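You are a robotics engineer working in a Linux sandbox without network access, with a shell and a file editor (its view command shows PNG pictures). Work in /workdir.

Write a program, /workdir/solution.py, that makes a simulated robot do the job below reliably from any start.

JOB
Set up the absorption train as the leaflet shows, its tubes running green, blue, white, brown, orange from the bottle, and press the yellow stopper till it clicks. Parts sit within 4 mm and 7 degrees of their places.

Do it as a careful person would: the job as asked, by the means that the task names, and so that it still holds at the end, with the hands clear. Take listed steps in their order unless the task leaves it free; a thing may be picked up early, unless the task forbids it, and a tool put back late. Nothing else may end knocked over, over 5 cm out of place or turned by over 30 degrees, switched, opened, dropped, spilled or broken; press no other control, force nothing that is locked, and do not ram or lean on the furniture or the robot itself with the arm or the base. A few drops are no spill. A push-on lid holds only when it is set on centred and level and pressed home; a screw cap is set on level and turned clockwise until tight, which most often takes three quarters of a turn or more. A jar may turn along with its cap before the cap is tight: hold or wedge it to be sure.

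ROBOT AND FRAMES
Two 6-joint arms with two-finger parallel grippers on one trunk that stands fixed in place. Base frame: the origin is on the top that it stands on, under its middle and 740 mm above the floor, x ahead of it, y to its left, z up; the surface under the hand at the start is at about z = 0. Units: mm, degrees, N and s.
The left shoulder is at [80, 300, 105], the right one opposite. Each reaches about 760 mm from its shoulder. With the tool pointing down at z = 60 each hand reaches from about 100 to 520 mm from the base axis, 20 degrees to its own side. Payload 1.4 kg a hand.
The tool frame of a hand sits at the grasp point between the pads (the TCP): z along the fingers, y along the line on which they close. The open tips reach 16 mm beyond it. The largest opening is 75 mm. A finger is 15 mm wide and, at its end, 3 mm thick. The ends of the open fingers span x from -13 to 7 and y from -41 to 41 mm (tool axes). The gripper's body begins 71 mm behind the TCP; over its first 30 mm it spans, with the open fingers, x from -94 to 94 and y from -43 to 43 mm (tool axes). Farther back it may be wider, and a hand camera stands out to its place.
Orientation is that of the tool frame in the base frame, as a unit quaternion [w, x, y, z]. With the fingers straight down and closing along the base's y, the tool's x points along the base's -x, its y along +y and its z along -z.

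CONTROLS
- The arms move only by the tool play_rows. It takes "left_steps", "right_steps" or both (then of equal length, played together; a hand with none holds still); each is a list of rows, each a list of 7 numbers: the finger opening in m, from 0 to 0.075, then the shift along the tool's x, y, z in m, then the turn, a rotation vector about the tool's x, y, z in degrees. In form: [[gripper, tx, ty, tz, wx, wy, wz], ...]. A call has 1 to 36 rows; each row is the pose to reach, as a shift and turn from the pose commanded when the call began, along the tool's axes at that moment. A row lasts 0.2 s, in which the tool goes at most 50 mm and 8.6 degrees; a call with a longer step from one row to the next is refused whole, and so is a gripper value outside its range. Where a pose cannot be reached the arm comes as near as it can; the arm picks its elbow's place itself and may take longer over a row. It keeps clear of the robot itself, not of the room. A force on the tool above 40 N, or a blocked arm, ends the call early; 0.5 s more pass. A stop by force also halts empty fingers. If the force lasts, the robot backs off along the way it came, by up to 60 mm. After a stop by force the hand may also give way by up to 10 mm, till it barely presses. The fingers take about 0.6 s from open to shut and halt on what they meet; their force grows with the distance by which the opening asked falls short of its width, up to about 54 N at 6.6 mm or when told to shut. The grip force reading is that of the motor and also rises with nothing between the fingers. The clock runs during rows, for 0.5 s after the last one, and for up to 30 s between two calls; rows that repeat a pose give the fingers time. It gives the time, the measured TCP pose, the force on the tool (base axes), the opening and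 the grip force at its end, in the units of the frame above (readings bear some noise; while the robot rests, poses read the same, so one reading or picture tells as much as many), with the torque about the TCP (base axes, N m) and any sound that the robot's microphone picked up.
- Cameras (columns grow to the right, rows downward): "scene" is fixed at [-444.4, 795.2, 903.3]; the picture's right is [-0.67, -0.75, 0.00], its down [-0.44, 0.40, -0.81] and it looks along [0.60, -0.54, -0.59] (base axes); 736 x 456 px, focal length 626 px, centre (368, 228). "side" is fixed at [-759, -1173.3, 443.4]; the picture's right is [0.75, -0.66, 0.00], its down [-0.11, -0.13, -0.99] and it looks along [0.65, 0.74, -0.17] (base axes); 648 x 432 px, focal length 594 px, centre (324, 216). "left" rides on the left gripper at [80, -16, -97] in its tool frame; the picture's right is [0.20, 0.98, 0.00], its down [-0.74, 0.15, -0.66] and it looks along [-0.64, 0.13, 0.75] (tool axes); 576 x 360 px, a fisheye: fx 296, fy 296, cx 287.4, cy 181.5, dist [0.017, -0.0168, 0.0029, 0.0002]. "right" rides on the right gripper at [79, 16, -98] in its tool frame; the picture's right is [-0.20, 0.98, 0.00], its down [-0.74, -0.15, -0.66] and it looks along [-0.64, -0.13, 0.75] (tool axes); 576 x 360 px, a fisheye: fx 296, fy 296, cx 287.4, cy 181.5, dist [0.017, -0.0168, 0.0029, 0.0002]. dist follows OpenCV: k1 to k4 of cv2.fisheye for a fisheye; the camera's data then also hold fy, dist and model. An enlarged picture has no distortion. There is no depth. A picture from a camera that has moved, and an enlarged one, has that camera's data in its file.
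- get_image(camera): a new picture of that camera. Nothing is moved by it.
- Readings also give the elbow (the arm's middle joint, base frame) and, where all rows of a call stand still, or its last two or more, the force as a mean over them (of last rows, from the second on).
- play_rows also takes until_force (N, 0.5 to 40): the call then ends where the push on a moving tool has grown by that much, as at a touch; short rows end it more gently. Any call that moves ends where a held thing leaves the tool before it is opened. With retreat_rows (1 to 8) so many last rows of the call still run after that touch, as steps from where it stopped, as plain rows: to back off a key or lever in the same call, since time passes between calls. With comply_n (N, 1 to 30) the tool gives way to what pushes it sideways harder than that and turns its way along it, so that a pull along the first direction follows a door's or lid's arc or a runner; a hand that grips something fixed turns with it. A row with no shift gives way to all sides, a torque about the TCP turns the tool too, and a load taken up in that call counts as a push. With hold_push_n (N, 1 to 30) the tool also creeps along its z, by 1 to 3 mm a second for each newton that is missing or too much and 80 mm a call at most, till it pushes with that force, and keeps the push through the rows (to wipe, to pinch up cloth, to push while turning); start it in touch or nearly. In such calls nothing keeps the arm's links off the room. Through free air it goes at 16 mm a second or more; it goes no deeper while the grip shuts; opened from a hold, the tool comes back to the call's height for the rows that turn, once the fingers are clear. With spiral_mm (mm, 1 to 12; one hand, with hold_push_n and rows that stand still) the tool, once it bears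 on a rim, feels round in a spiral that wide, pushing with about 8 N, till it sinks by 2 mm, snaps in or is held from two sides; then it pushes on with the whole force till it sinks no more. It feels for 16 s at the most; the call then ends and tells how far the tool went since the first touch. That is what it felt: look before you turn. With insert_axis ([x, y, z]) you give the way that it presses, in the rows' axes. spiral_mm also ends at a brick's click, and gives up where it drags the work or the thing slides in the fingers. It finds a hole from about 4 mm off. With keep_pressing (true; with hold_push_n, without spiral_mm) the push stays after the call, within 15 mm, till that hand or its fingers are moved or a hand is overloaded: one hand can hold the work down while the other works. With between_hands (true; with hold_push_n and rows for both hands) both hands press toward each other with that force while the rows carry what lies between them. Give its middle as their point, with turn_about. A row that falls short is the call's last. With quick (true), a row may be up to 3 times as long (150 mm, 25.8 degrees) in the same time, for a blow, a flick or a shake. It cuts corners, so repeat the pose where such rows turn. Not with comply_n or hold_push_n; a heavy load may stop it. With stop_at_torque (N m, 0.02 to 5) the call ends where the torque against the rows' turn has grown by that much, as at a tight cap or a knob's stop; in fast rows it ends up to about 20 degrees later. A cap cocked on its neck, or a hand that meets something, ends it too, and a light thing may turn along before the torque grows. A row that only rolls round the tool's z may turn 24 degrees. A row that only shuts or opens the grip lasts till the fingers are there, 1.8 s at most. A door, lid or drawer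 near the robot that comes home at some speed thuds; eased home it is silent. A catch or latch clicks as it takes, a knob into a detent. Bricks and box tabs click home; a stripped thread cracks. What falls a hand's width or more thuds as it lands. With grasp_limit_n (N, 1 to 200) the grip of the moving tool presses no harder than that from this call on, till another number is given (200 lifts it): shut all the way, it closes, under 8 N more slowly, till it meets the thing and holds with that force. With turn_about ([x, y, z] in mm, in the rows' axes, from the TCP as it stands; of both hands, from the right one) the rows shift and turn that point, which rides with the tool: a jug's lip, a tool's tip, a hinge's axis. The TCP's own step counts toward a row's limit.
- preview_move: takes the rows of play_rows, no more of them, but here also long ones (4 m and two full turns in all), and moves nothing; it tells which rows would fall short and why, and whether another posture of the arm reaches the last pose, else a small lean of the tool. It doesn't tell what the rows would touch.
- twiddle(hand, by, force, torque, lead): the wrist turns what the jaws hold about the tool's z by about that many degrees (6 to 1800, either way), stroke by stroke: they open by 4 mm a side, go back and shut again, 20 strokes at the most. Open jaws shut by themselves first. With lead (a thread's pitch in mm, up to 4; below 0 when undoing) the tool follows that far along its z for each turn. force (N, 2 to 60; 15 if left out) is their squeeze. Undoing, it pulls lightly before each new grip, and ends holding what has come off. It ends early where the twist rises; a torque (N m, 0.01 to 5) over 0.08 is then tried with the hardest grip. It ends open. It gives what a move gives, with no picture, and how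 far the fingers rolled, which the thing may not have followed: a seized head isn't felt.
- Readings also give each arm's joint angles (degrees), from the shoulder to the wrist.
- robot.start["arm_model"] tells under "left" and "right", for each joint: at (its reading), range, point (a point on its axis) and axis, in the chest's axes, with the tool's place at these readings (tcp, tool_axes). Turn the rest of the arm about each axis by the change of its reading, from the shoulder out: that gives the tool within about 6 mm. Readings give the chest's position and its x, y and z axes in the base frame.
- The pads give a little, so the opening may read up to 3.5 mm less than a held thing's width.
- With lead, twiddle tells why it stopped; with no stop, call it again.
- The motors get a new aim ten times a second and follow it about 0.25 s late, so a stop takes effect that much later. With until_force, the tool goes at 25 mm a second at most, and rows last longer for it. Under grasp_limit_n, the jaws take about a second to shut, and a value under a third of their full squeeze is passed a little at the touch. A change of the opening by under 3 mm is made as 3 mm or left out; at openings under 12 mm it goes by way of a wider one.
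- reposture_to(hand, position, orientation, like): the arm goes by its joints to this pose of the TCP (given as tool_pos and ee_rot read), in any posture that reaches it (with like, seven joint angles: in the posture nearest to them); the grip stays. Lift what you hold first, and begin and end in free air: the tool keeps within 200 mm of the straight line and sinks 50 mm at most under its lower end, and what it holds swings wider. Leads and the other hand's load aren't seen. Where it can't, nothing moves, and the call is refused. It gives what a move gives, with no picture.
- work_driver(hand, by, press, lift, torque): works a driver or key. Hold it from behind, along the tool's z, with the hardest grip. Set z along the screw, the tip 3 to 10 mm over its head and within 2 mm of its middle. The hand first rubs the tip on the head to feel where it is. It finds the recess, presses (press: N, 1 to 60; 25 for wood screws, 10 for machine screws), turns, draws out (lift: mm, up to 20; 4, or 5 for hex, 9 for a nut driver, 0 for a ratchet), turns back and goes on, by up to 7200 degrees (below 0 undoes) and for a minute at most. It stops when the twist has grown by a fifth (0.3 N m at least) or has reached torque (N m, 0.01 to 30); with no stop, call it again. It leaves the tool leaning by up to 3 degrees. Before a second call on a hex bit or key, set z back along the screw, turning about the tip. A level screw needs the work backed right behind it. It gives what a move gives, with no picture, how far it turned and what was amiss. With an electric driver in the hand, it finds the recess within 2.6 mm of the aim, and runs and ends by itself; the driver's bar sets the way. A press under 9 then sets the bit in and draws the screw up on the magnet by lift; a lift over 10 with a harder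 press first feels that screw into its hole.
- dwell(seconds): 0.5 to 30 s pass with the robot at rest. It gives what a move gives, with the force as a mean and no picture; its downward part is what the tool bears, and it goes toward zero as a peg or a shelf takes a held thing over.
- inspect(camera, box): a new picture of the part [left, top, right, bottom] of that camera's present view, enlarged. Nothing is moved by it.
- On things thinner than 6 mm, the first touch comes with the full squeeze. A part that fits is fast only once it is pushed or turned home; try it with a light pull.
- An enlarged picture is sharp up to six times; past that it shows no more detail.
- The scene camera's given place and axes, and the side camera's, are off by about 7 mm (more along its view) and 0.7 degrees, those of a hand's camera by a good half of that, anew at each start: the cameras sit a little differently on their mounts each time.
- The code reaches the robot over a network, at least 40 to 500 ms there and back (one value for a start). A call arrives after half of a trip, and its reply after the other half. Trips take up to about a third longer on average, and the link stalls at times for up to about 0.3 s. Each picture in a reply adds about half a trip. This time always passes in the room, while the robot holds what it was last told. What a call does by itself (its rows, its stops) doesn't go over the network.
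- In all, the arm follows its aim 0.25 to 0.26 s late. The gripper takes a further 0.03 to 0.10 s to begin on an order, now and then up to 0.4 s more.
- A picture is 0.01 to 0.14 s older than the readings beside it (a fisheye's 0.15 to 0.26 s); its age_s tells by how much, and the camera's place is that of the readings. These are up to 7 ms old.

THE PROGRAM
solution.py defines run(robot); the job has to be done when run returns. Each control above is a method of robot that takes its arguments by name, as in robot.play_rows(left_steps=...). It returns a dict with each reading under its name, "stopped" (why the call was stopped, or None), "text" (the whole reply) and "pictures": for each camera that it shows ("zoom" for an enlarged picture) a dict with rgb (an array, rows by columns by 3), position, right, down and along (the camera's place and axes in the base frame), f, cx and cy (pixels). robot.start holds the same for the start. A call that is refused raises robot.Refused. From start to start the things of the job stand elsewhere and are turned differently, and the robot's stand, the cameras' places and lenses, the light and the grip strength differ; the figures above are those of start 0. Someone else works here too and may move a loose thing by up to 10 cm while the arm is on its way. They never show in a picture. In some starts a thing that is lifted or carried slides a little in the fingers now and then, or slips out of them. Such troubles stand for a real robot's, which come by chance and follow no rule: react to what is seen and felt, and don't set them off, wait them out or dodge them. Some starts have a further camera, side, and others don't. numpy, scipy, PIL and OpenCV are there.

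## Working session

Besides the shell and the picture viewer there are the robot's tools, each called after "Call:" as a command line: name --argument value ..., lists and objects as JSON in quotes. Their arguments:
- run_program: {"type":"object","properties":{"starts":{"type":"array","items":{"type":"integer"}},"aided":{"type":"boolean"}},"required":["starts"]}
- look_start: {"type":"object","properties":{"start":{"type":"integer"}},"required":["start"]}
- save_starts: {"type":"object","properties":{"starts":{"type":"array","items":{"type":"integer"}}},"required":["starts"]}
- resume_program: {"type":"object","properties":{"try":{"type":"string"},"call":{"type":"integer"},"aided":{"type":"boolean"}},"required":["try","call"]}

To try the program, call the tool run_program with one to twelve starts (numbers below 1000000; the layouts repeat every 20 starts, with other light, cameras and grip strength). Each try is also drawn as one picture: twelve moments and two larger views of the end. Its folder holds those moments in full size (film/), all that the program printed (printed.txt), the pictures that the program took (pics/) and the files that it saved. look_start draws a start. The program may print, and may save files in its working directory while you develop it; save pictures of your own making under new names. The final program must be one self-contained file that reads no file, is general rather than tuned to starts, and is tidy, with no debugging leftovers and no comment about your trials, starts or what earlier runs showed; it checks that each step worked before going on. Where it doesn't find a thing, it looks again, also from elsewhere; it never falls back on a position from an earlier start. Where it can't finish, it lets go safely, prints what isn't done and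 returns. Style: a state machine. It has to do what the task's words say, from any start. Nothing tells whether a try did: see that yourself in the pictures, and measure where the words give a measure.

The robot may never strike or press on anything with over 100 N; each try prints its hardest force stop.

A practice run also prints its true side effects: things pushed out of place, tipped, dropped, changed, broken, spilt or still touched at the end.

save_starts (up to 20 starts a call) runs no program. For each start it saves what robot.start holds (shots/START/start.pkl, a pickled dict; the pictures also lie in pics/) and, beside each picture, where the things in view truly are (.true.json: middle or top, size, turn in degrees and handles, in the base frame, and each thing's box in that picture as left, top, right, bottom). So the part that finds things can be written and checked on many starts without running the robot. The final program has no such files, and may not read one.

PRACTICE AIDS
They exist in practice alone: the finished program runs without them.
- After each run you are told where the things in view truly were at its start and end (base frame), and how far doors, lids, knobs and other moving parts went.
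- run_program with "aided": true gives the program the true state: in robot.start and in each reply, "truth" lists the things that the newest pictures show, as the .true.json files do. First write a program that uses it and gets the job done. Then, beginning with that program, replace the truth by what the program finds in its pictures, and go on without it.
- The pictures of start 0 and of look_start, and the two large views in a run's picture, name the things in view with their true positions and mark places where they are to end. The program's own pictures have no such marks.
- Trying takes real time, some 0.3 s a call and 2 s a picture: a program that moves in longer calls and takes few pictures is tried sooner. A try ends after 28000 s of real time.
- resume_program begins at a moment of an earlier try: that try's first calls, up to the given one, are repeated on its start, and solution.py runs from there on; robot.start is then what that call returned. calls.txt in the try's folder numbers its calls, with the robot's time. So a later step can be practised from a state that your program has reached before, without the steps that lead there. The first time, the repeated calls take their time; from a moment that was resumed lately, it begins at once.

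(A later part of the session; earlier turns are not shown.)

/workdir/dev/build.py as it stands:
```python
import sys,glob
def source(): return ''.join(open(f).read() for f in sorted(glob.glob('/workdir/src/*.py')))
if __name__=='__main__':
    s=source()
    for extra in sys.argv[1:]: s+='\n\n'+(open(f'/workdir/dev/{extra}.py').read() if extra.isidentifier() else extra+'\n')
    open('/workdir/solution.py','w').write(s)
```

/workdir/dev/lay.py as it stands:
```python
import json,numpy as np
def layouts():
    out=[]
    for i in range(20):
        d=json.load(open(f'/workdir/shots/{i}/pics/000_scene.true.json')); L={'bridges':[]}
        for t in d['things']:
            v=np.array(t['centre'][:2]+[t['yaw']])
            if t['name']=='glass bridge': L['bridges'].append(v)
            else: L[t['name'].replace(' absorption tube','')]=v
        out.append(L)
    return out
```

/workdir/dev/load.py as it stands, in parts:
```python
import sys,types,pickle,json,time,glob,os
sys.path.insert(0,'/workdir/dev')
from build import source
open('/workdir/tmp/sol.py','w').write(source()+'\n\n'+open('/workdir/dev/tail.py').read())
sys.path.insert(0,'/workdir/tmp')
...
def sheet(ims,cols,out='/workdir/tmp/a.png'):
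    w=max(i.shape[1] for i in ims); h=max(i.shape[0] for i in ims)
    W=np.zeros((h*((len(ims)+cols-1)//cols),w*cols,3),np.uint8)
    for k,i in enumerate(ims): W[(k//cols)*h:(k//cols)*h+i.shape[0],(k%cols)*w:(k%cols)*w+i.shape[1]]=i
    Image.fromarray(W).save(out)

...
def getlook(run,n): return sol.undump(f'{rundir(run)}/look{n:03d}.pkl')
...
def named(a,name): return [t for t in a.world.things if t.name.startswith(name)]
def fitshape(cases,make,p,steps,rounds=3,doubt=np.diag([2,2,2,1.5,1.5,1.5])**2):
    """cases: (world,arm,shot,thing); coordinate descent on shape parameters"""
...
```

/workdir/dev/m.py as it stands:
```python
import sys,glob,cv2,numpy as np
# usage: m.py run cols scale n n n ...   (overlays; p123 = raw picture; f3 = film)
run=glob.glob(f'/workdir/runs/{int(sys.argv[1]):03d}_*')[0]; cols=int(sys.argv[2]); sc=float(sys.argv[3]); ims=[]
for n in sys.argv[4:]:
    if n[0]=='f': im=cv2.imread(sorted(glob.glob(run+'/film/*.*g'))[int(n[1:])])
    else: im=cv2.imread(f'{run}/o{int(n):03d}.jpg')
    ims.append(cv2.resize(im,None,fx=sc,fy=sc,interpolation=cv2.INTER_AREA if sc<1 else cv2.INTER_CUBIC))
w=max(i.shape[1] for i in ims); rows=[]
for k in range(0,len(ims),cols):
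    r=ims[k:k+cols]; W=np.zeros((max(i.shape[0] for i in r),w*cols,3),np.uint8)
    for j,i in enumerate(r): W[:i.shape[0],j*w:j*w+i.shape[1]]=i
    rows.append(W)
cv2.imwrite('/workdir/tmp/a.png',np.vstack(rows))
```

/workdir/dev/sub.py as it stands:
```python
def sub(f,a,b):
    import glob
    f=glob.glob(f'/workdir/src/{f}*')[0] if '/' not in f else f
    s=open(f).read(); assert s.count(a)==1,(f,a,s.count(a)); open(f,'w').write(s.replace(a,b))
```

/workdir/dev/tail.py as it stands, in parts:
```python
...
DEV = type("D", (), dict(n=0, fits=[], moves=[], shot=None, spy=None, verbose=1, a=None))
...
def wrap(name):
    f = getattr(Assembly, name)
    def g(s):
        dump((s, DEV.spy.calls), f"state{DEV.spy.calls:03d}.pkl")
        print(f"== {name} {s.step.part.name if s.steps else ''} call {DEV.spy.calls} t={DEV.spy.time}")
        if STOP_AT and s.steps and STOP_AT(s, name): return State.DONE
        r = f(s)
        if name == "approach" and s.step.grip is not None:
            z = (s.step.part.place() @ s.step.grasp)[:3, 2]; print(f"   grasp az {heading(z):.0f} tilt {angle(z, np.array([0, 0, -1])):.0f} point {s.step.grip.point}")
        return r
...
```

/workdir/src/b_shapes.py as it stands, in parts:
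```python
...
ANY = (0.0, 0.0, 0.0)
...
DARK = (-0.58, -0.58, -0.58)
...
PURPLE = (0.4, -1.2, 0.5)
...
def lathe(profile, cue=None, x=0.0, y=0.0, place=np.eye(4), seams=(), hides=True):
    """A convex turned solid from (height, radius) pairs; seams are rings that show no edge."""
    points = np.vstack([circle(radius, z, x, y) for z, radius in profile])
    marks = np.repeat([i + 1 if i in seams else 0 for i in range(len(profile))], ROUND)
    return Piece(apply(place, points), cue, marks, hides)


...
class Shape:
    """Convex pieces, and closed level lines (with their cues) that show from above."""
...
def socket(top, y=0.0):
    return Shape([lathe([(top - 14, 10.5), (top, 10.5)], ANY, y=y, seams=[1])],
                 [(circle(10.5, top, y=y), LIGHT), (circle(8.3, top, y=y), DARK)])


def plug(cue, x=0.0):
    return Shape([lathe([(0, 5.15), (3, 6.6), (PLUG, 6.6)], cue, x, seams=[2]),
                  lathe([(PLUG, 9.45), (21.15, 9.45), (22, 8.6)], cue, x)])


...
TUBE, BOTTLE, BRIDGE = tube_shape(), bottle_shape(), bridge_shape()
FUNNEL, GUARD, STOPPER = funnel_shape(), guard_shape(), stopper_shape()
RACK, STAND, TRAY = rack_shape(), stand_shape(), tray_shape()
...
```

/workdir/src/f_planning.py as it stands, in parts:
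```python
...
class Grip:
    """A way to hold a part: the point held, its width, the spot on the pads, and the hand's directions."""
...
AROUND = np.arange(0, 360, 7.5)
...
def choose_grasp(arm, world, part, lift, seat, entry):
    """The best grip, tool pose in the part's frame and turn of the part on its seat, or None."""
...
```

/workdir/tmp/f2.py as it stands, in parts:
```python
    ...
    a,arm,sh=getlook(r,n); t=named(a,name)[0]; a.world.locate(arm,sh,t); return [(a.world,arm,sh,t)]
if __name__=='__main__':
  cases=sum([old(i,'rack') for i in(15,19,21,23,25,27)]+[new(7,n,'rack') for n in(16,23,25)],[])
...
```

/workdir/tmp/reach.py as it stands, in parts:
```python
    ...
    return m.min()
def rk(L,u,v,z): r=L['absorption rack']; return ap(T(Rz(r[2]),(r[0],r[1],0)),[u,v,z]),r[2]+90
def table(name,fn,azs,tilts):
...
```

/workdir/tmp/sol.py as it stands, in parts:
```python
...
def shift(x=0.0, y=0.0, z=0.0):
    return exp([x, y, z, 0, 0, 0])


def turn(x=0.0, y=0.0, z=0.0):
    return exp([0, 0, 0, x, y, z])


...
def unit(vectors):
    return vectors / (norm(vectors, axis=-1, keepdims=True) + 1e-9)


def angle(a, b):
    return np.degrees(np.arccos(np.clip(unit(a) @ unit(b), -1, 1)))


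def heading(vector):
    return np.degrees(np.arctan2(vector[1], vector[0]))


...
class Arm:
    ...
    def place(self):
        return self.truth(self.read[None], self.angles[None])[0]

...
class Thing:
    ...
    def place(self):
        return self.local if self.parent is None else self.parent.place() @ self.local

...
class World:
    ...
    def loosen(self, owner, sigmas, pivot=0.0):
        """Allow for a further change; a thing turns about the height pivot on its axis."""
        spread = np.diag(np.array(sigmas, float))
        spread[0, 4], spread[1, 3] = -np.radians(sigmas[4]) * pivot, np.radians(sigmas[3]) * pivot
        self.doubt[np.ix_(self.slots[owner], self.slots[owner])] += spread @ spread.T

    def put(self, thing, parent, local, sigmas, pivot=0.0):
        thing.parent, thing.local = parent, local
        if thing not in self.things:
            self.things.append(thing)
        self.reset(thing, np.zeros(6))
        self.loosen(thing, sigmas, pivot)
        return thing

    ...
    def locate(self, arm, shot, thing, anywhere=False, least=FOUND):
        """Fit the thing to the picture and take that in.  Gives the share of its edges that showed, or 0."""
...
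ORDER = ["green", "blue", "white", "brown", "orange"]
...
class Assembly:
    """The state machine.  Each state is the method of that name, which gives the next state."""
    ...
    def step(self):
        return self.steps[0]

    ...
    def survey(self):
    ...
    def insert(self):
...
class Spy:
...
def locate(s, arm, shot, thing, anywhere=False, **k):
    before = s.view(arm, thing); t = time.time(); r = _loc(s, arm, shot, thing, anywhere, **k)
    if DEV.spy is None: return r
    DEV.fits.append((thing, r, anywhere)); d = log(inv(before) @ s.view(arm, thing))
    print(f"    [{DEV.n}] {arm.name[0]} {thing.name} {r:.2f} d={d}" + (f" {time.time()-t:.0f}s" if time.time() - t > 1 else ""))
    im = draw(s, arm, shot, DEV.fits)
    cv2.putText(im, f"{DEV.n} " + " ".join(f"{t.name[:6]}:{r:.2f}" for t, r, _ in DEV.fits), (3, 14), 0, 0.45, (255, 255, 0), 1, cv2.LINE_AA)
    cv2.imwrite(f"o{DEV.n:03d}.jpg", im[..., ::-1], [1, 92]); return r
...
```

```bash
cd /workdir; cat > tmp/f5.py <<'E'
import sys; sys.path.insert(0,'dev'); sys.path.insert(0,'tmp')
from f2 import *
def cur(r,n):
    a,arm,sh=getlook(r,n); t=a.step.part; a.world.loosen(t,[2,1,1,1,1,1],44); a.world.locate(arm,sh,t); return [(a.world,arm,sh,t)]
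cases=sum([cur(14,n) for n in(313,316,320,322)],[])
def make(z0,r0,z1,z2,z3,r3,R,cz,cr,c0,c1):
    bulb = lathe([(z0, r0), (z1, R), (z2, R), (z3, r3)], ANY, seams=[0, 3])
    cock = lathe([(c0, cr), (c1, cr)], ANY, place=shift(z=cz) @ turn(y=90))
    return Shape([bulb, cock, lathe([(22, 4), (40, 4)])]) + plug(DARK) + socket(104)
ims=fitshape(cases,make,dict(z0=40,r0=4,z1=61,z2=75,z3=88,r3=10,R=17,cz=32,cr=4.5,c0=-13,c1=13),dict(r0=.4,z1=.7,z2=.7,r3=.4,R=.2,cz=.4,cr=.2,c0=.5,c1=.5),4,np.diag([2,2,2,2,2,4])**2)
ns=[int(os.path.basename(f)[4:7]) for f in sorted(glob.glob('runs/014*/look*'))]; ns=[n for n in ns if 289<=n<=311]; print(ns)
cases=sum([cur(14,n) for n in ns],[])
def make(r0,z1,R,z2,r3,z3,tr,gr):
    return Shape([lathe([(22, r0), (z1, R), (z2, R), (z3, r3)], ANY, seams=[0]),lathe([(z3, tr), (88, tr)], ANY, seams=[0])]) + plug(DARK)
i2=fitshape(cases,make,dict(r0=5,z1=28,R=9,z2=70,r3=4,z3=76,tr=3.5,gr=8),dict(r0=.4,z1=.7,R=.2,z2=.6,r3=.3,z3=.5,tr=.15),4)
sheet([ims[1],ims[2]]+i2[:4],3)
E
python3 tmp/f5.py
```

```text
0.678 {'z0': 40, 'r0': 4, 'z1': 61.7, 'z2': 76.4, 'z3': 88, 'r3': 10.8, 'R': 17, 'cz': 32.8, 'cr': 4.1, 'c0': -13, 'c1': 14.0}
0.712 {'z0': 40, 'r0': 3.76, 'z1': 61.7, 'z2': 77.66, 'z3': 88, 'r3': 10.8, 'R': 17, 'cz': 33.04, 'cr': 4.1, 'c0': -13, 'c1': 13.7}
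0.729 {'z0': 40, 'r0': 3.76, 'z1': 61.95, 'z2': 78.42, 'z3': 88, 'r3': 10.8, 'R': 17, 'cz': 33.04, 'cr': 4.1, 'c0': -12.82, 'c1': 13.7}
0.737 {'z0': 40, 'r0': 3.85, 'z1': 61.95, 'z2': 78.72, 'z3': 88, 'r3': 10.71, 'R': 17, 'cz': 33.04, 'cr': 4.1, 'c0': -12.82, 'c1': 13.7}
[290, 293, 297, 299, 301, 307, 311]
0.722 {'r0': 6.2, 'z1': 30.1, 'R': 8.8, 'z2': 70, 'r3': 4, 'z3': 76, 'tr': 3.5, 'gr': 8}
0.733 {'r0': 5.96, 'z1': 30.1, 'R': 8.8, 'z2': 70, 'r3': 4, 'z3': 76, 'tr': 3.41, 'gr': 8}
0.734 {'r0': 5.53, 'z1': 29.85, 'R': 8.8, 'z2': 70, 'r3': 4.11, 'z3': 76, 'tr': 3.41, 'gr': 8}
0.735 {'r0': 5.62, 'z1': 29.85, 'R': 8.8, 'z2': 70, 'r3': 4.11, 'z3': 76, 'tr': 3.41, 'gr': 8}
```

View /workdir/tmp/a.png

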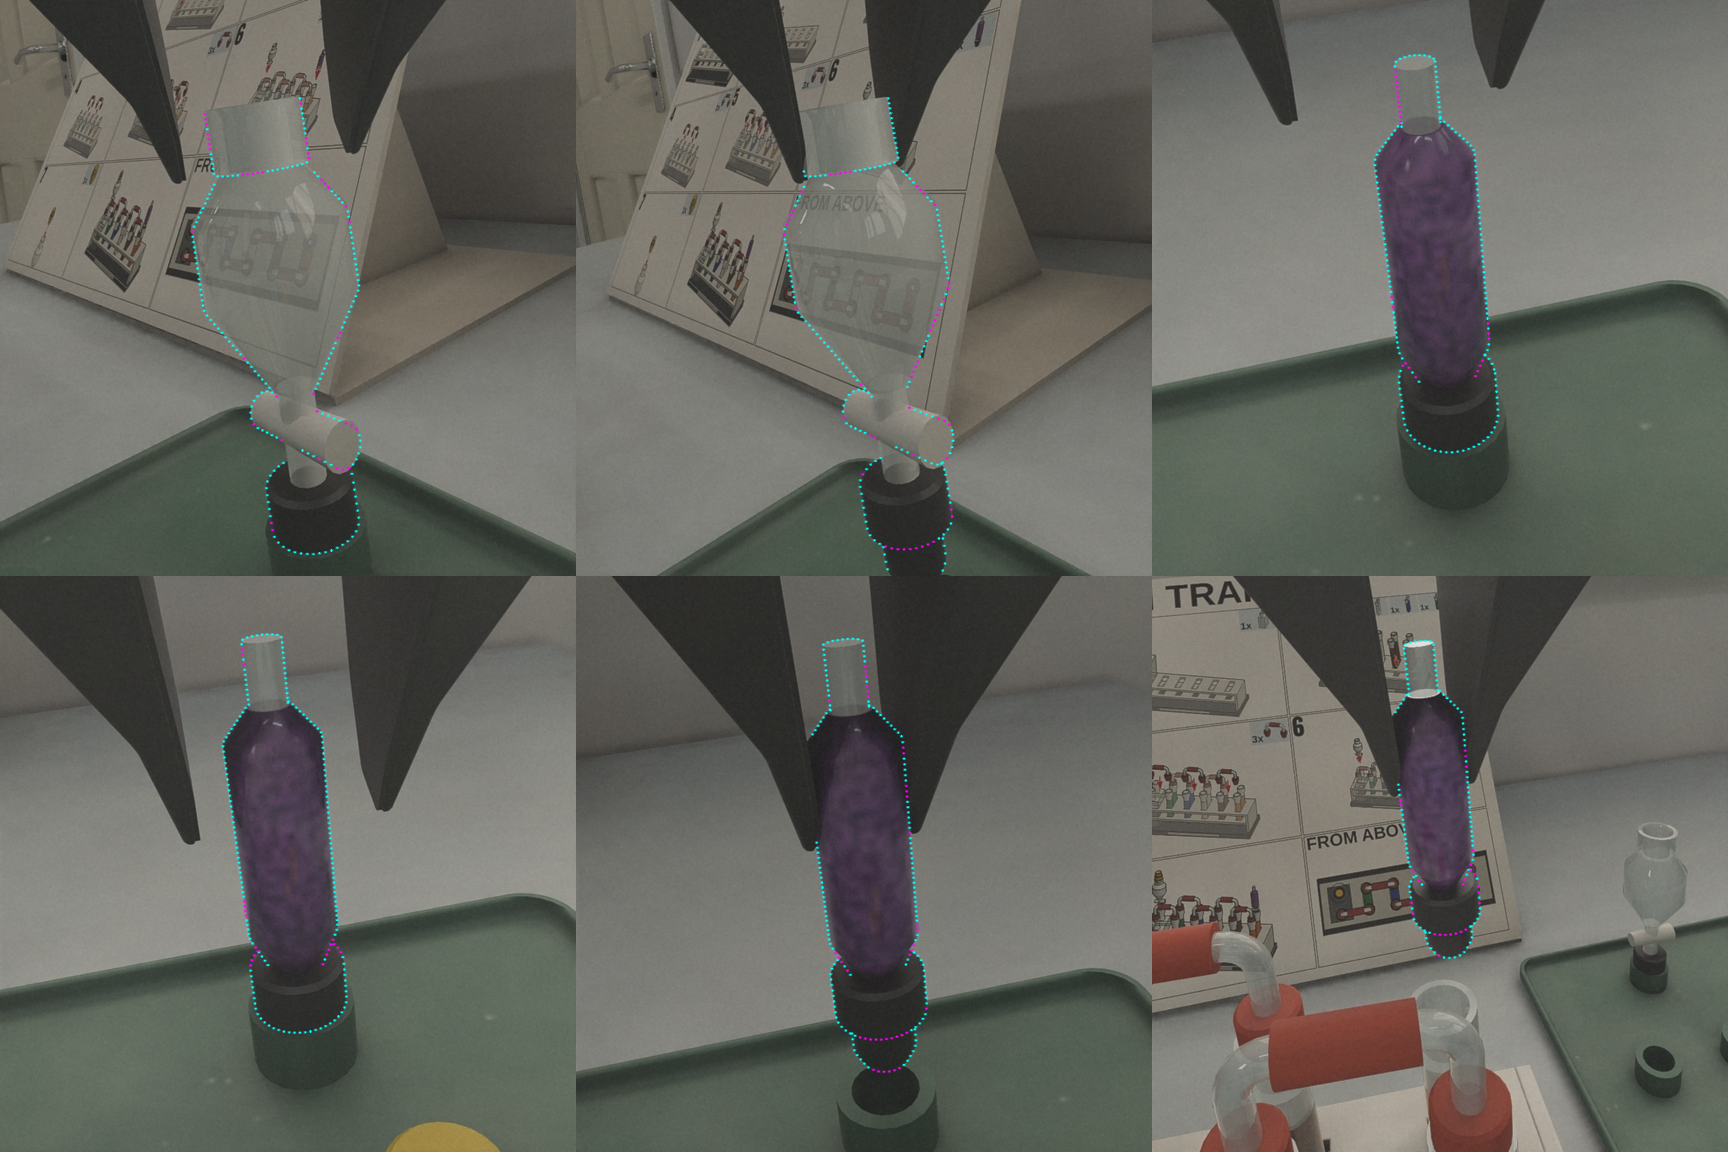

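```bash
cd /workdir; python3 - <<'E'
import sys; sys.path.insert(0,'dev')
from sub import sub
sub('b_','''    bulb = lathe([(40, 4), (61, 17), (75, 17), (88, 10)], ANY, seams=[0, 3])
    cock = lathe([(-13, 4.5), (13, 4.5)], place=shift(z=32) @ turn(y=90))
    return Shape([bulb, cock, lathe([(21, 4), (40, 4)])]) + plug(DARK) + socket(104)''','''    bulb = lathe([(40, 4), (62, 17), (78.7, 17), (88, 10.7)], ANY, seams=[0, 3])
    cock = lathe([(-13.3, 4.1), (13.3, 4.1)], ANY, place=shift(z=33) @ turn(y=90))
    return Shape([bulb, cock, lathe([(22, 4), (40, 4)])]) + plug(DARK) + socket(104)''')
sub('b_','''    return Shape([lathe([(21, 6), (28, 9), (70, 9), (76, 4)], PURPLE, seams=[0]),
                  lathe([(76, 3.5), (88, 3.5)], ANY, seams=[0])]) + plug(DARK)''','''    return Shape([lathe([(22, 5.6), (30, 8.8), (70, 8.8), (76, 4.1)], ANY, seams=[0]),
                  lathe([(76, 3.4), (88, 3.4)], ANY, seams=[0])]) + plug(DARK)''')
sub('b_','PURPLE = (0.4, -1.2, 0.5)\n','')
sub('b_','lathe([(21, 8), (31, 8)]','lathe([(22, 8), (31, 8)]')
sub('f_','FUNNEL: [Grip((0, 0, 97), 21, (0, 0, 7), AROUND, range(40, 81, 5))],','FUNNEL: [Grip((0, 0, 70), 34, (0, 0, 2), AROUND, range(30, 66, 5))],')
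E
cat > dev/dry.py <<'E'
import sys; sys.path.insert(0,'/workdir/dev')
from load import *
from lay import layouts
LAY=layouts()
class FakeRobot:
    Refused=Exception
    def __init__(s,i): s.start=pickle.load(open(f'/workdir/shots/{i}/start.pkl','rb'))
def make(i):
    """an Assembly whose survey is taken from the truth, without moving"""
    a=Assembly(Spy(FakeRobot(i))); L=LAY[i]
    P=lambda v,z=0: shift(v[0],v[1],z)@turn(z=v[2])
    def seek(arm,t,*_):
        if t.shape is RACK: t.local=P(L['absorption rack'])
        if t.shape is TRAY: t.local=P(L['bridge tray'])
        if t.shape is STAND: t.local=P(L['orange'])
    a.seek=seek; a.confirm=lambda *k: True; a.park=lambda arm: None; a.hands.play=lambda *k,**kw: True
    def nt(tubes):
        for n,t in zip(['white','green','orange','brown','blue'][::-1],tubes): t.name=n+' tube'
        return [named(a,c)[0] for c in ORDER]
    a.name_tubes=nt
    import io,contextlib
    with contextlib.redirect_stdout(io.StringIO()): sol.dump=lambda *k:None; a.survey()
    return a
def desc(arm,part,ch,seat):
    if ch is None: return 'NONE'
    g,gr,fl=ch; z=(part.place()@gr)[:3,2]; z2=(seat@fl@gr)[:3,2]
    return f"az{heading(z):4.0f}>{heading(z2):4.0f} t{angle(z,np.array([0,0,-1])):2.0f}"
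if __name__=='__main__':
  for i in map(int,sys.argv[1:]) if len(sys.argv)>1 else range(20):
    a=make(i); out=[]
    for st in a.steps:
        if st.part.shape in (GUARD,FUNNEL,STOPPER,BRIDGE):
            for arm in (a.right,a.left) if st.part.shape in (STOPPER,FUNNEL) else (a.right,):
                out.append(st.part.name[:2]+arm.name[0]+':'+desc(arm,st.part,choose_grasp(arm,a.world,st.part,st.lift,st.seat.place(),st.seat.depth+15),st.seat.place()))
        a.world.put(st.part,st.seat.holder,st.seat.local,np.ones(6))
    print(i,LAY[i]['absorption rack'],' | '.join(out),flush=True)
E
time python3 dev/dry.py
```

```text
Traceback (most recent call last):
  File "/workdir/dev/dry.py", line 30, in <module>
    a=make(i); out=[]
  File "/workdir/dev/dry.py", line 22, in make
    with contextlib.redirect_stdout(io.StringIO()): sol.dump=lambda *k:None; a.survey()
                                                                             ~~~~~~~~^^
  File "/workdir/tmp/sol.py", line 1321, in g
    dump((s, DEV.spy.calls), f"state{DEV.spy.calls:03d}.pkl")
             ^^^^^^^^^^^^^
AttributeError: 'NoneType' object has no attribute 'calls'

real	0m0.490s
user	0m0.743s
sys	0m0.044s
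```

```bash
cd /workdir; python3 - <<'E'
import sys; sys.path.insert(0,'dev')
from sub import sub
sub('/workdir/dev/tail.py','''    def g(s):
''','''    def g(s):
        if DEV.spy is None: return f(s)
''')
E
time python3 dev/dry.py
```

```text
0 [319.  65. -92.] brr:az -90>  88 t35 | brr:az -90>  88 t35 | brr:az  90>  88 t38 | brr:az  90>  88 t35 | brr:az  90>  88 t35 | gur:az   0>  -2 t30 | fur:az  38>  36 t50 | ful:az -75> -77 t50 | str:az  60>  58 t55 | stl:NONE
1 [318.  67. -94.] brr:az -88>  86 t35 | brr:az -88>  86 t35 | brr:az  92>  86 t38 | brr:az  92>  86 t35 | brr:az  92>  86 t35 | gur:az   2>  -4 t30 | fur:az  40>  34 t50 | ful:az -73> -79 t50 | str:az  62>  56 t55 | stl:az -58> -64 t55
2 [298.  64. -92.] brr:az -90>  88 t35 | brr:az -90>  88 t35 | brr:az  90>  88 t35 | brr:az  90>  88 t35 | brr:az  90>  88 t35 | gur:az   0>  -2 t30 | fur:az  52>  50 t45 | ful:az -75> -77 t50 | str:az  60>  58 t53 | stl:NONE
3 [269.  64. -93.] brr:az -90>  87 t35 | brr:az -90>  87 t35 | brr:az  90>  87 t35 | brr:az  90>  87 t35 | brr:az  90>  87 t35 | gur:az   8>   5 t30 | fur:az  45>  42 t45 | ful:az -75> -78 t45 | str:az  60>  57 t50 | stl:az -60> -63 t53
4 [264.  55. -90.] brr:az -90>  90 t35 | brr:az -90>  90 t35 | brr:az  90>  90 t35 | brr:az  90>  90 t35 | brr:az  90>  90 t35 | gur:az   0>   0 t30 | fur:az  53>  53 t40 | ful:az -75> -75 t45 | str:az  60>  60 t48 | stl:az -60> -60 t53Traceback (most recent call last):
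  File "/workdir/dev/dry.py", line 30, in <module>
    a=make(i); out=[]
  File "/workdir/dev/dry.py", line 22, in make
    with contextlib.redirect_stdout(io.StringIO()): sol.dump=lambda *k:None; a.survey()
                                                                             ~~~~~~~~^^
  File "/workdir/tmp/sol.py", line 1321, in g
    if DEV.spy is None: return f(s)
                               ~^^^
  File "/workdir/tmp/sol.py", line 1098, in survey
    self.seek(right, self.tray, 45, 8)
    ~~~~~~~~~^^^^^^^^^^^^^^^^^^^^^^^^^
  File "/workdir/dev/dry.py", line 14, in seek
    if t.shape is TRAY: t.local=P(L['bridge tray'])
                                  ~^^^^^^^^^^^^^^^
KeyError: 'bridge tray'

real	0m7.751s
user	0m8.301s
sys	0m0.060s
```

```bash
cd /workdir; cat > dev/lay.py <<'E'
import json,glob,numpy as np
def layouts():
    out=[]
    for i in range(20):
        L={'bridges':[]}
        for f in sorted(glob.glob(f'/workdir/shots/{i}/pics/000_*.true.json'))[::-1]:
          for t in json.load(open(f))['things']:
            v=np.array(t['centre'][:2]+[t['yaw']])
            if t['name']=='glass bridge':
                if not any(np.allclose(v,b) for b in L['bridges']): L['bridges'].append(v)
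            else: L[t['name'].replace(' absorption tube','')]=v
        if 'bridge tray' not in L:
            v=L['funnel stopper']; y=L['bridges'][0][2]; c,s=np.cos(np.radians(y)),np.sin(np.radians(y))
            L['bridge tray']=np.array([v[0]-c*58+s*35,v[1]-s*58-c*35,y])
        out.append(L)
    return out
E
time python3 dev/dry.py | sed 's/brr:az -90>  88 t35 | //' | cut -c1-260; python3 - <<'E'
import sys; sys.path.insert(0,'/workdir/dev')
from lay import *
for i,L in enumerate(layouts()): print(i,L['absorption rack'],L['bridge tray'],L['orange'],L['two-necked bottle'],len(L['bridges']))
E
```

```text
0 [319.  65. -92.] brr:az -90>  88 t35 | brr:az  90>  88 t38 | brr:az  90>  88 t35 | brr:az  90>  88 t35 | gur:az   0>  -2 t30 | fur:az  38>  36 t50 | ful:az -75> -77 t50 | str:az  60>  58 t55 | stl:NONE
1 [318.  67. -94.] brr:az -88>  86 t35 | brr:az -88>  86 t35 | brr:az  92>  86 t38 | brr:az  92>  86 t35 | brr:az  92>  86 t35 | gur:az   2>  -4 t30 | fur:az  40>  34 t50 | ful:az -73> -79 t50 | str:az  62>  56 t55 | stl:az -58> -64 t55
2 [298.  64. -92.] brr:az -90>  88 t35 | brr:az  90>  88 t35 | brr:az  90>  88 t35 | brr:az  90>  88 t35 | gur:az   0>  -2 t30 | fur:az  52>  50 t45 | ful:az -75> -77 t50 | str:az  60>  58 t53 | stl:NONE
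3 [269.  64. -93.] brr:az -90>  87 t35 | brr:az -90>  87 t35 | brr:az  90>  87 t35 | brr:az  90>  87 t35 | brr:az  90>  87 t35 | gur:az   8>   5 t30 | fur:az  45>  42 t45 | ful:az -75> -78 t45 | str:az  60>  57 t50 | stl:az -60> -63 t53
4 [264.  55. -90.] brr:az -90>  90 t35 | brr:az -90>  90 t35 | brr:az  90>  90 t35 | brr:az  90>  90 t35 | brr:az  90>  90 t35 | gur:az   0>   0 t30 | fur:az  53>  53 t40 | ful:az -75> -75 t45 | str:az  60>  60 t48 | stl:az -60> -60 t53
5 [252.  16. -92.] brr:az -90>  88 t35 | brr:az  90>  88 t35 | brr:az  90>  88 t35 | brr:az  90>  88 t35 | gur:az   0>  -2 t30 | fur:az  45>  43 t35 | ful:az -60> -62 t50 | str:az  60>  58 t43 | stl:NONE
6 [263. 101. -94.] brr:az  90>  86 t35 | brr:az  90>  86 t35 | brr:az  90>  86 t38 | brr:az  90>  86 t35 | brr:az  90>  86 t35 | gur:az  15>  11 t30 | fur:az  53>  48 t50 | ful:az -60> -64 t35 | str:az  60>  56 t55 | stl:az -45> -49 t43
7 [268. 158. -96.] brr:az  90>  84 t43 | brr:az  90>  84 t35 | brr:az  90>  84 t50 | brr:az  90>  84 t35 | brr:az  90>  84 t35 | gur:az  23>  16 t30 | fur:az  52>  46 t65 | ful:az -37> -43 t30 | str:NONE | stl:az -22> -29 t40
8 [213. -35. -86.] brr:az -90>  94 t35 | brr:az -90>  94 t35 | brr:NONE | brr:NONE | brr:NONE | gur:az   0>   4 t30 | fur:az  30>  34 t30 | ful:az -90> -86 t60 | str:az  60>  64 t35 | stl:NONE
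9 [314. 145. -91.] brr:az  88>  89 t48 | brr:az  88>  89 t35 | brr:az  88>  89 t50 | brr:az  88>  89 t35 | brr:az  88>  89 t35 | gur:az  13>  14 t30 | fur:az  50>  51 t60 | ful:az -54> -54 t35 | str:NONE | stl:az -39> -38 t40
10 [313.  59. -86.] brr:az -90>  94 t35 | brr:az -90>  94 t35 | brr:az  90>  94 t35 | brr:az  90>  94 t35 | brr:az  90>  94 t35 | gur:az  -7>  -4 t30 | fur:az  45>  49 t45 | ful:az -75> -71 t50 | str:az  60>  64 t53 | stl:NONE
11 [256. 162. -86.] brr:az  90>  94 t43 | brr:az  90>  94 t35 | brr:az  90>  94 t48 | brr:az  90>  94 t35 | brr:az  90>  94 t35 | gur:az  15>  19 t30 | fur:az  45>  49 t60 | ful:az -37> -33 t30 | str:NONE | stl:az -22> -19 t40
12 [306. 105. -90.] brr:az  90>  90 t38 | brr:az  90>  90 t35 | brr:az  90>  90 t43 | brr:az  90>  90 t35 | brr:az  90>  90 t35 | gur:az   8>   8 t30 | fur:az  38>  38 t55 | ful:az -68> -68 t40 | str:az  60>  60 t58 | stl:az -52> -52 t48
13 [316.  47. -88.] brr:az -90>  92 t35 | brr:az -90>  92 t35 | brr:az  90>  92 t35 | brr:az  90>  92 t35 | brr:az  90>  92 t35 | gur:az  -7>  -5 t30 | fur:az  38>  40 t45 | ful:az -75> -73 t50 | str:az  60>  62 t50 | stl:NONE
14 [315.  74. -92.] brr:az -90>  88 t35 | brr:az  90>  88 t38 | brr:az  90>  88 t35 | brr:az  90>  88 t35 | gur:az   0>  -2 t30 | fur:az  38>  36 t50 | ful:az -75> -77 t50 | str:az  60>  58 t55 | stl:NONE
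15 [312.  63. -84.] brr:az -90>  96 t35 | brr:az -90>  96 t35 | brr:az  90>  96 t38 | brr:az  90>  96 t35 | brr:az  90>  96 t35 | gur:az  -7>  -2 t30 | fur:az  38>  44 t45 | ful:az -75> -69 t50 | str:az  60>  66 t53 | stl:NONE
16 [301. 172. -92.] brr:az  90>  88 t50 | brr:az  90>  88 t35 | brr:az  90>  88 t55 | brr:az  90>  88 t35 | brr:az  90>  88 t35 | gur:az  23>  21 t30 | fur:az  52>  50 t65 | ful:az -45> -47 t35 | str:NONE | stl:az -30> -32 t40
17 [264.   3. -86.] brr:az -90>  94 t35 | brr:az -90>  94 t35 | brr:az  90>  94 t35 | brr:az  90>  94 t35 | brr:az  90>  94 t35 | gur:az  -7>  -4 t30 | fur:az  30>  34 t35 | ful:az -82> -78 t55 | str:az  60>  64 t40 | stl:NONE
18 [301.  57. -90.] brr:az -90>  90 t35 | brr:az -90>  90 t35 | brr:az  90>  90 t35 | brr:az  90>  90 t35 | brr:az  90>  90 t35 | gur:az   0>   0 t30 | fur:az  45>  45 t45 | ful:az -75> -75 t50 | str:az  60>  60 t53 | stl:NONE
19 [297.  73. -89.] brr:NONE | brr:NONE | brr:az  91>  91 t35 | brr:az  91>  91 t35 | brr:az  91>  91 t35 | gur:az   1>   1 t30 | fur:az  53>  53 t45 | ful:az -74> -74 t45 | str:az  61>  61 t53 | stl:az -59> -59 t53
0 [319.  65. -92.] [ 355. -260.  -90.] [386. 394. -88.] [265. 389. -88.] 5
1 [318.  67. -94.] [ 351. -255.  -88.] [404. 378. -89.] [283. 376. -89.] 5
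2 [298.  64. -92.] [ 355. -260.  -90.] [402. 393. -93.] [281. 399. -93.] 5
3 [269.  64. -93.] [ 305. -260.  -90.] [343. 392. -94.] [223. 401. -94.] 5
4 [264.  55. -90.] [ 305. -260.  -90.] [343. 378. -88.] [222. 375. -88.] 5
5 [252.  16. -92.] [ 305. -310.  -90.] [352. 332. -90.] [231. 332. -90.] 5
6 [263. 101. -94.] [ 305. -210.  -90.] [360. 436. -88.] [239. 433. -88.] 5
7 [268. 158. -96.] [ 305. -160.  -90.] [343. 474. -92.] [222. 478. -92.] 5
8 [213. -35. -86.] [ 255. -360.  -90.] [302. 286. -88.] [186. 289. -91.] 5
9 [314. 145. -91.] [ 352. -167.  -92.] [382. 494. -90.] [261. 494. -90.] 5
10 [313.  59. -86.] [ 355. -260.  -90.] [406. 376. -87.] [284. 371. -87.] 5
11 [256. 162. -86.] [ 305. -160.  -90.] [356. 480. -90.] [235. 480. -90.] 5
12 [306. 105. -90.] [ 355. -210.  -90.] [410. 437. -89.] [289. 435. -89.] 5
13 [316.  47. -88.] [ 355. -260.  -90.] [406. 380. -90.] [285. 380. -90.] 5
14 [315.  74. -92.] [ 355. -260.  -90.] [403. 389. -87.] [282. 384. -87.] 5
15 [312.  63. -84.] [ 355. -260.  -90.] [392. 376. -88.] [271. 372. -88.] 5
16 [301. 172. -92.] [ 355. -160.  -90.] [383. 480. -91.] [262. 483. -91.] 5
17 [264.   3. -86.] [ 305. -310.  -90.] [338. 331. -93.] [217. 336. -93.] 5
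18 [301.  57. -90.] [ 355. -260.  -90.] [406. 380. -90.] [285. 380. -90.] 5
19 [297.  73. -89.] [ 350. -235.  -89.] [391. 394. -91.] [270. 395. -91.] 5
real	0m27.472s
user	0m27.946s
sys	0m0.108s
```

```bash
cd /workdir; python3 - <<'E'
import sys; sys.path.insert(0,'dev')
from sub import sub
sub('f_','''        near = np.flatnonzero((tools[:, :, :3, 2] * unit(tools[:, :, :3, 3] - arm.chain.foot))[..., :2].sum(-1).min(1) > 0)
''','''        outward = (tools[:, :, :2, 2] * unit(tools[:, :, :2, 3] - arm.chain.foot[:2])).sum(-1)
        near = np.flatnonzero(outward.min(1) > -0.3)
''')
E
python3 dev/dry.py 0 8 19 5 17| cut -c1-260; python3 dev/build.py tail "RESUME='/workdir/runs/014_start0/state311.pkl'" "STOP_AT=lambda a,n: n=='release' and a.step.part.shape is STOPPER"
```

```text
0 [319.  65. -92.] brr:az  90>  88 t35 | brr:az  90>  88 t35 | brr:az  90>  88 t38 | brr:az  90>  88 t35 | brr:az  90>  88 t35 | gur:az   0>  -2 t30 | fur:az  38>  36 t50 | ful:az -75> -77 t50 | str:az  60>  58 t55 | stl:NONE
8 [213. -35. -86.] brr:az -90>  94 t35 | brr:az -90>  94 t35 | brr:NONE | brr:az  90>  94 t35 | brr:az  90>  94 t35 | gur:az   0>   4 t30 | fur:az  30>  34 t30 | ful:az -90> -86 t60 | str:az  60>  64 t35 | stl:NONE
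19 [297.  73. -89.] brr:az  91>  91 t35 | brr:az  91>  91 t35 | brr:az  91>  91 t35 | brr:az  91>  91 t35 | brr:az  91>  91 t35 | gur:az   1>   1 t30 | fur:az  53>  53 t45 | ful:az -74> -74 t45 | str:az  61>  61 t53 | stl:az -59> -59 t53
5 [252.  16. -92.] brr:az -90>  88 t35 | brr:az -90>  88 t35 | brr:az  90>  88 t35 | brr:az  90>  88 t35 | brr:az  90>  88 t35 | gur:az   0>  -2 t30 | fur:az  45>  43 t35 | ful:az -60> -62 t50 | str:az  60>  58 t43 | stl:NONE
17 [264.   3. -86.] brr:az -90>  94 t35 | brr:az -90>  94 t35 | brr:az  90>  94 t35 | brr:az  90>  94 t35 | brr:az  90>  94 t35 | gur:az  -7>  -4 t30 | fur:az  30>  34 t35 | ful:az -82> -78 t55 | str:az  60>  64 t40 | stl:NONE
```

Call:
resume_program --try "014_start0" --call 311

```text
start 0: the program ran to its end; ended at 540 s after 12 calls; force stops 0; side effects: at funnel is still touched; picture: runs/015_start0/film.png
truly, at the start (base frame, mm): absorption rack middle [319.0, 65.0, 41.0], turned -92.0 degrees; two-necked bottle middle [265.0, 389.0, 64.0], turned -88.0 degrees; green absorption tube middle [388.0, 348.0, 63.0], turned -88.0 degrees; blue absorption tube middle [382.0, 486.0, 63.0], turned -88.0 degrees; white absorption tube middle [390.0, 302.0, 63.0], turned -88.0 degrees; brown absorption tube middle [384.0, 440.0, 63.0], turned -88.0 degrees; orange absorption tube middle [386.0, 394.0, 63.0], turned -88.0 degrees; glass bridge middle [270.0, -202.0, 30.0], turned -90.0 degrees; glass bridge middle [270.0, -318.0, 30.0], turned -90.0 degrees; glass bridge middle [330.0, -202.0, 30.0], turned -90.0 degrees; glass bridge middle [330.0, -318.0, 30.0], turned -90.0 degrees; glass bridge middle [390.0, -202.0, 30.0], turned -90.0 degrees; guard tube middle [450.0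, -310.0, 49.0], turned -90.0 degrees; dropping funnel middle [450.0, -210.0, 57.0], turned -90.0 degrees; funnel stopper middle [390.0, -318.0, 21.0], turned 90.0 degrees; bridge tray middle [355.0, -260.0, 9.0], turned -90.0 degrees
truly, at the end (base frame, mm): absorption rack middle [319.0, 65.0, 41.0], turned -92.0 degrees; two-necked bottle middle [324.0, 190.0, 77.0], turned -92.0 degrees; green absorption tube middle [322.0, 140.0, 76.0], turned -93.0 degrees; blue absorption tube middle [320.0, 90.0, 76.0], turned -93.0 degrees; white absorption tube middle [318.0, 40.0, 76.0], turned -92.0 degrees; brown absorption tube middle [316.0, -10.0, 76.0], turned -92.0 degrees; orange absorption tube middle [314.0, -60.0, 76.0], turned -92.0 degrees; glass bridge middle [304.0, 166.0, 150.0], turned -92.0 degrees; glass bridge middle [341.0, 114.0, 150.0], turned 88.0 degrees; glass bridge middle [301.0, 66.0, 150.0], turned -93.0 degrees; glass bridge middle [336.0, 15.0, 150.0], turned 87.0 degrees; glass bridge middle [296.0, -33.0, 150.0], turned -91.0 degrees; guard tube middle [334.0, -59.0, 169.0], turned -91.0 degrees; dropping funnel middle [345.0, 188.0, 207.0], turned -93.0 degrees; funnel stopper middle [390.0, -318.0, 21.0], turned 90.0 degrees; absorption tube tray middle [335.0, 392.0, 27.0], turned -88.0 degrees
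== approach funnel call 311 t=0
  (312) r n=13 at [ 442.  -217.3  110.3] lag [-2.   0.8  3.9  0.2 -0.4 -0.4] F [-0.7  0.4  0.7] w 49.7 g 0.0   
    [313] r tray 0.91 d=[ 0.1  0.5  1.2 -0.1 -0.  -0. ]
    [313] r funnel 0.55 d=[ 0.3 -0.5 -0.9 -1.2 -0.6  0. ]
   grasp az 37 tilt 49 point [ 0.  0. 70.]
== grasp funnel call 313 t=523.0
  (314) r n=1 at [ 443.2 -219.   103.6] lag [-2.3 -0.3  0.3 -0.  -0.1  0.1] F [-1.3  0.  -1. ] w 49.7 g 0.0   
  (315) r n=3 at [ 446.4 -219.    78.3] lag [ 0.3 -0.8  3.6 -0.1 -0.1  0.1] F [-0.1 -1.3  1.4] w 49.7 g 0.1   
    [316] r funnel 0.70 d=[ 0.1 -0.1 -0.3  0.3  0.2 -0. ]
    [316] r fingers 0.86 d=[-0.  0.  0.  0. -0.  0.]
  (317) r n=1 at [ 444.8 -218.6   74.3] lag [ 0.4 -0.8  1.1 -0.2  0.3  0.2] F [3.8 0.3 1.4] w 49.7 g 0.0   
  (318) r n=1 at [ 443.4 -218.7   74.3] lag [-0.4 -1.   0.2  0.1  0.3  0.1] F [5.  0.4 0. ] w 49.7 g 0.0   
  (319) r n=3 at [ 443.2 -218.4   74.1] lag [-0.6 -0.7  0.  -0.   0.2  0.1] F [ 0.2  0.6 -0.7] w 32.5 g 53.6 {'grasp_limit_n': 50}  
== lift funnel call 319 t=531.5
  (320) r n=3 at [ 439.1 -217.5   97.2] lag [-4.3 -0.1 -6.3  0.1  0.8  0.2] F [ 0.8 -0.7 -1.7] w 32.5 g 53.7   
    [321] r funnel 0.63 d=[-0.4  1.   0.6  1.2  0.7 -0. ]
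== carry funnel call 321 t=533.0
  (322) r n=21 at [346.1 183.4 225.1] lag [-1.9 -1.2 -0.2 -0.3 -0.1  0.1] F [0.7 2.6 2. ] w 32.5 g 54.8   
    [323] r rack 0.00 d=[ 0.  0.  0. -0. -0. -0.]
    [323] r bottle 0.00 d=[ 0.  0.  0.  0. -0. -0.]
    [323] r funnel 0.65 d=[-0.1  0.1 -0.1  0.   0.1 -0.5]
carry: the funnel and its place aren't both seen
== give_up funnel call 323 t=539.6
Not done: funnel, stopper
real 3.23175057
```

```bash
cd /workdir; python3 dev/m.py 15 3 0.9 316 321 323 f11; ls runs/015_start0/film
```

```text
00_292s.png
01_308s.png
02_324s.png
03_343s.png
04_362s.png
05_382s.png
06_428s.png
07_452s.png
08_476s.png
09_503s.png
10_530s.png
11_540s.png
```

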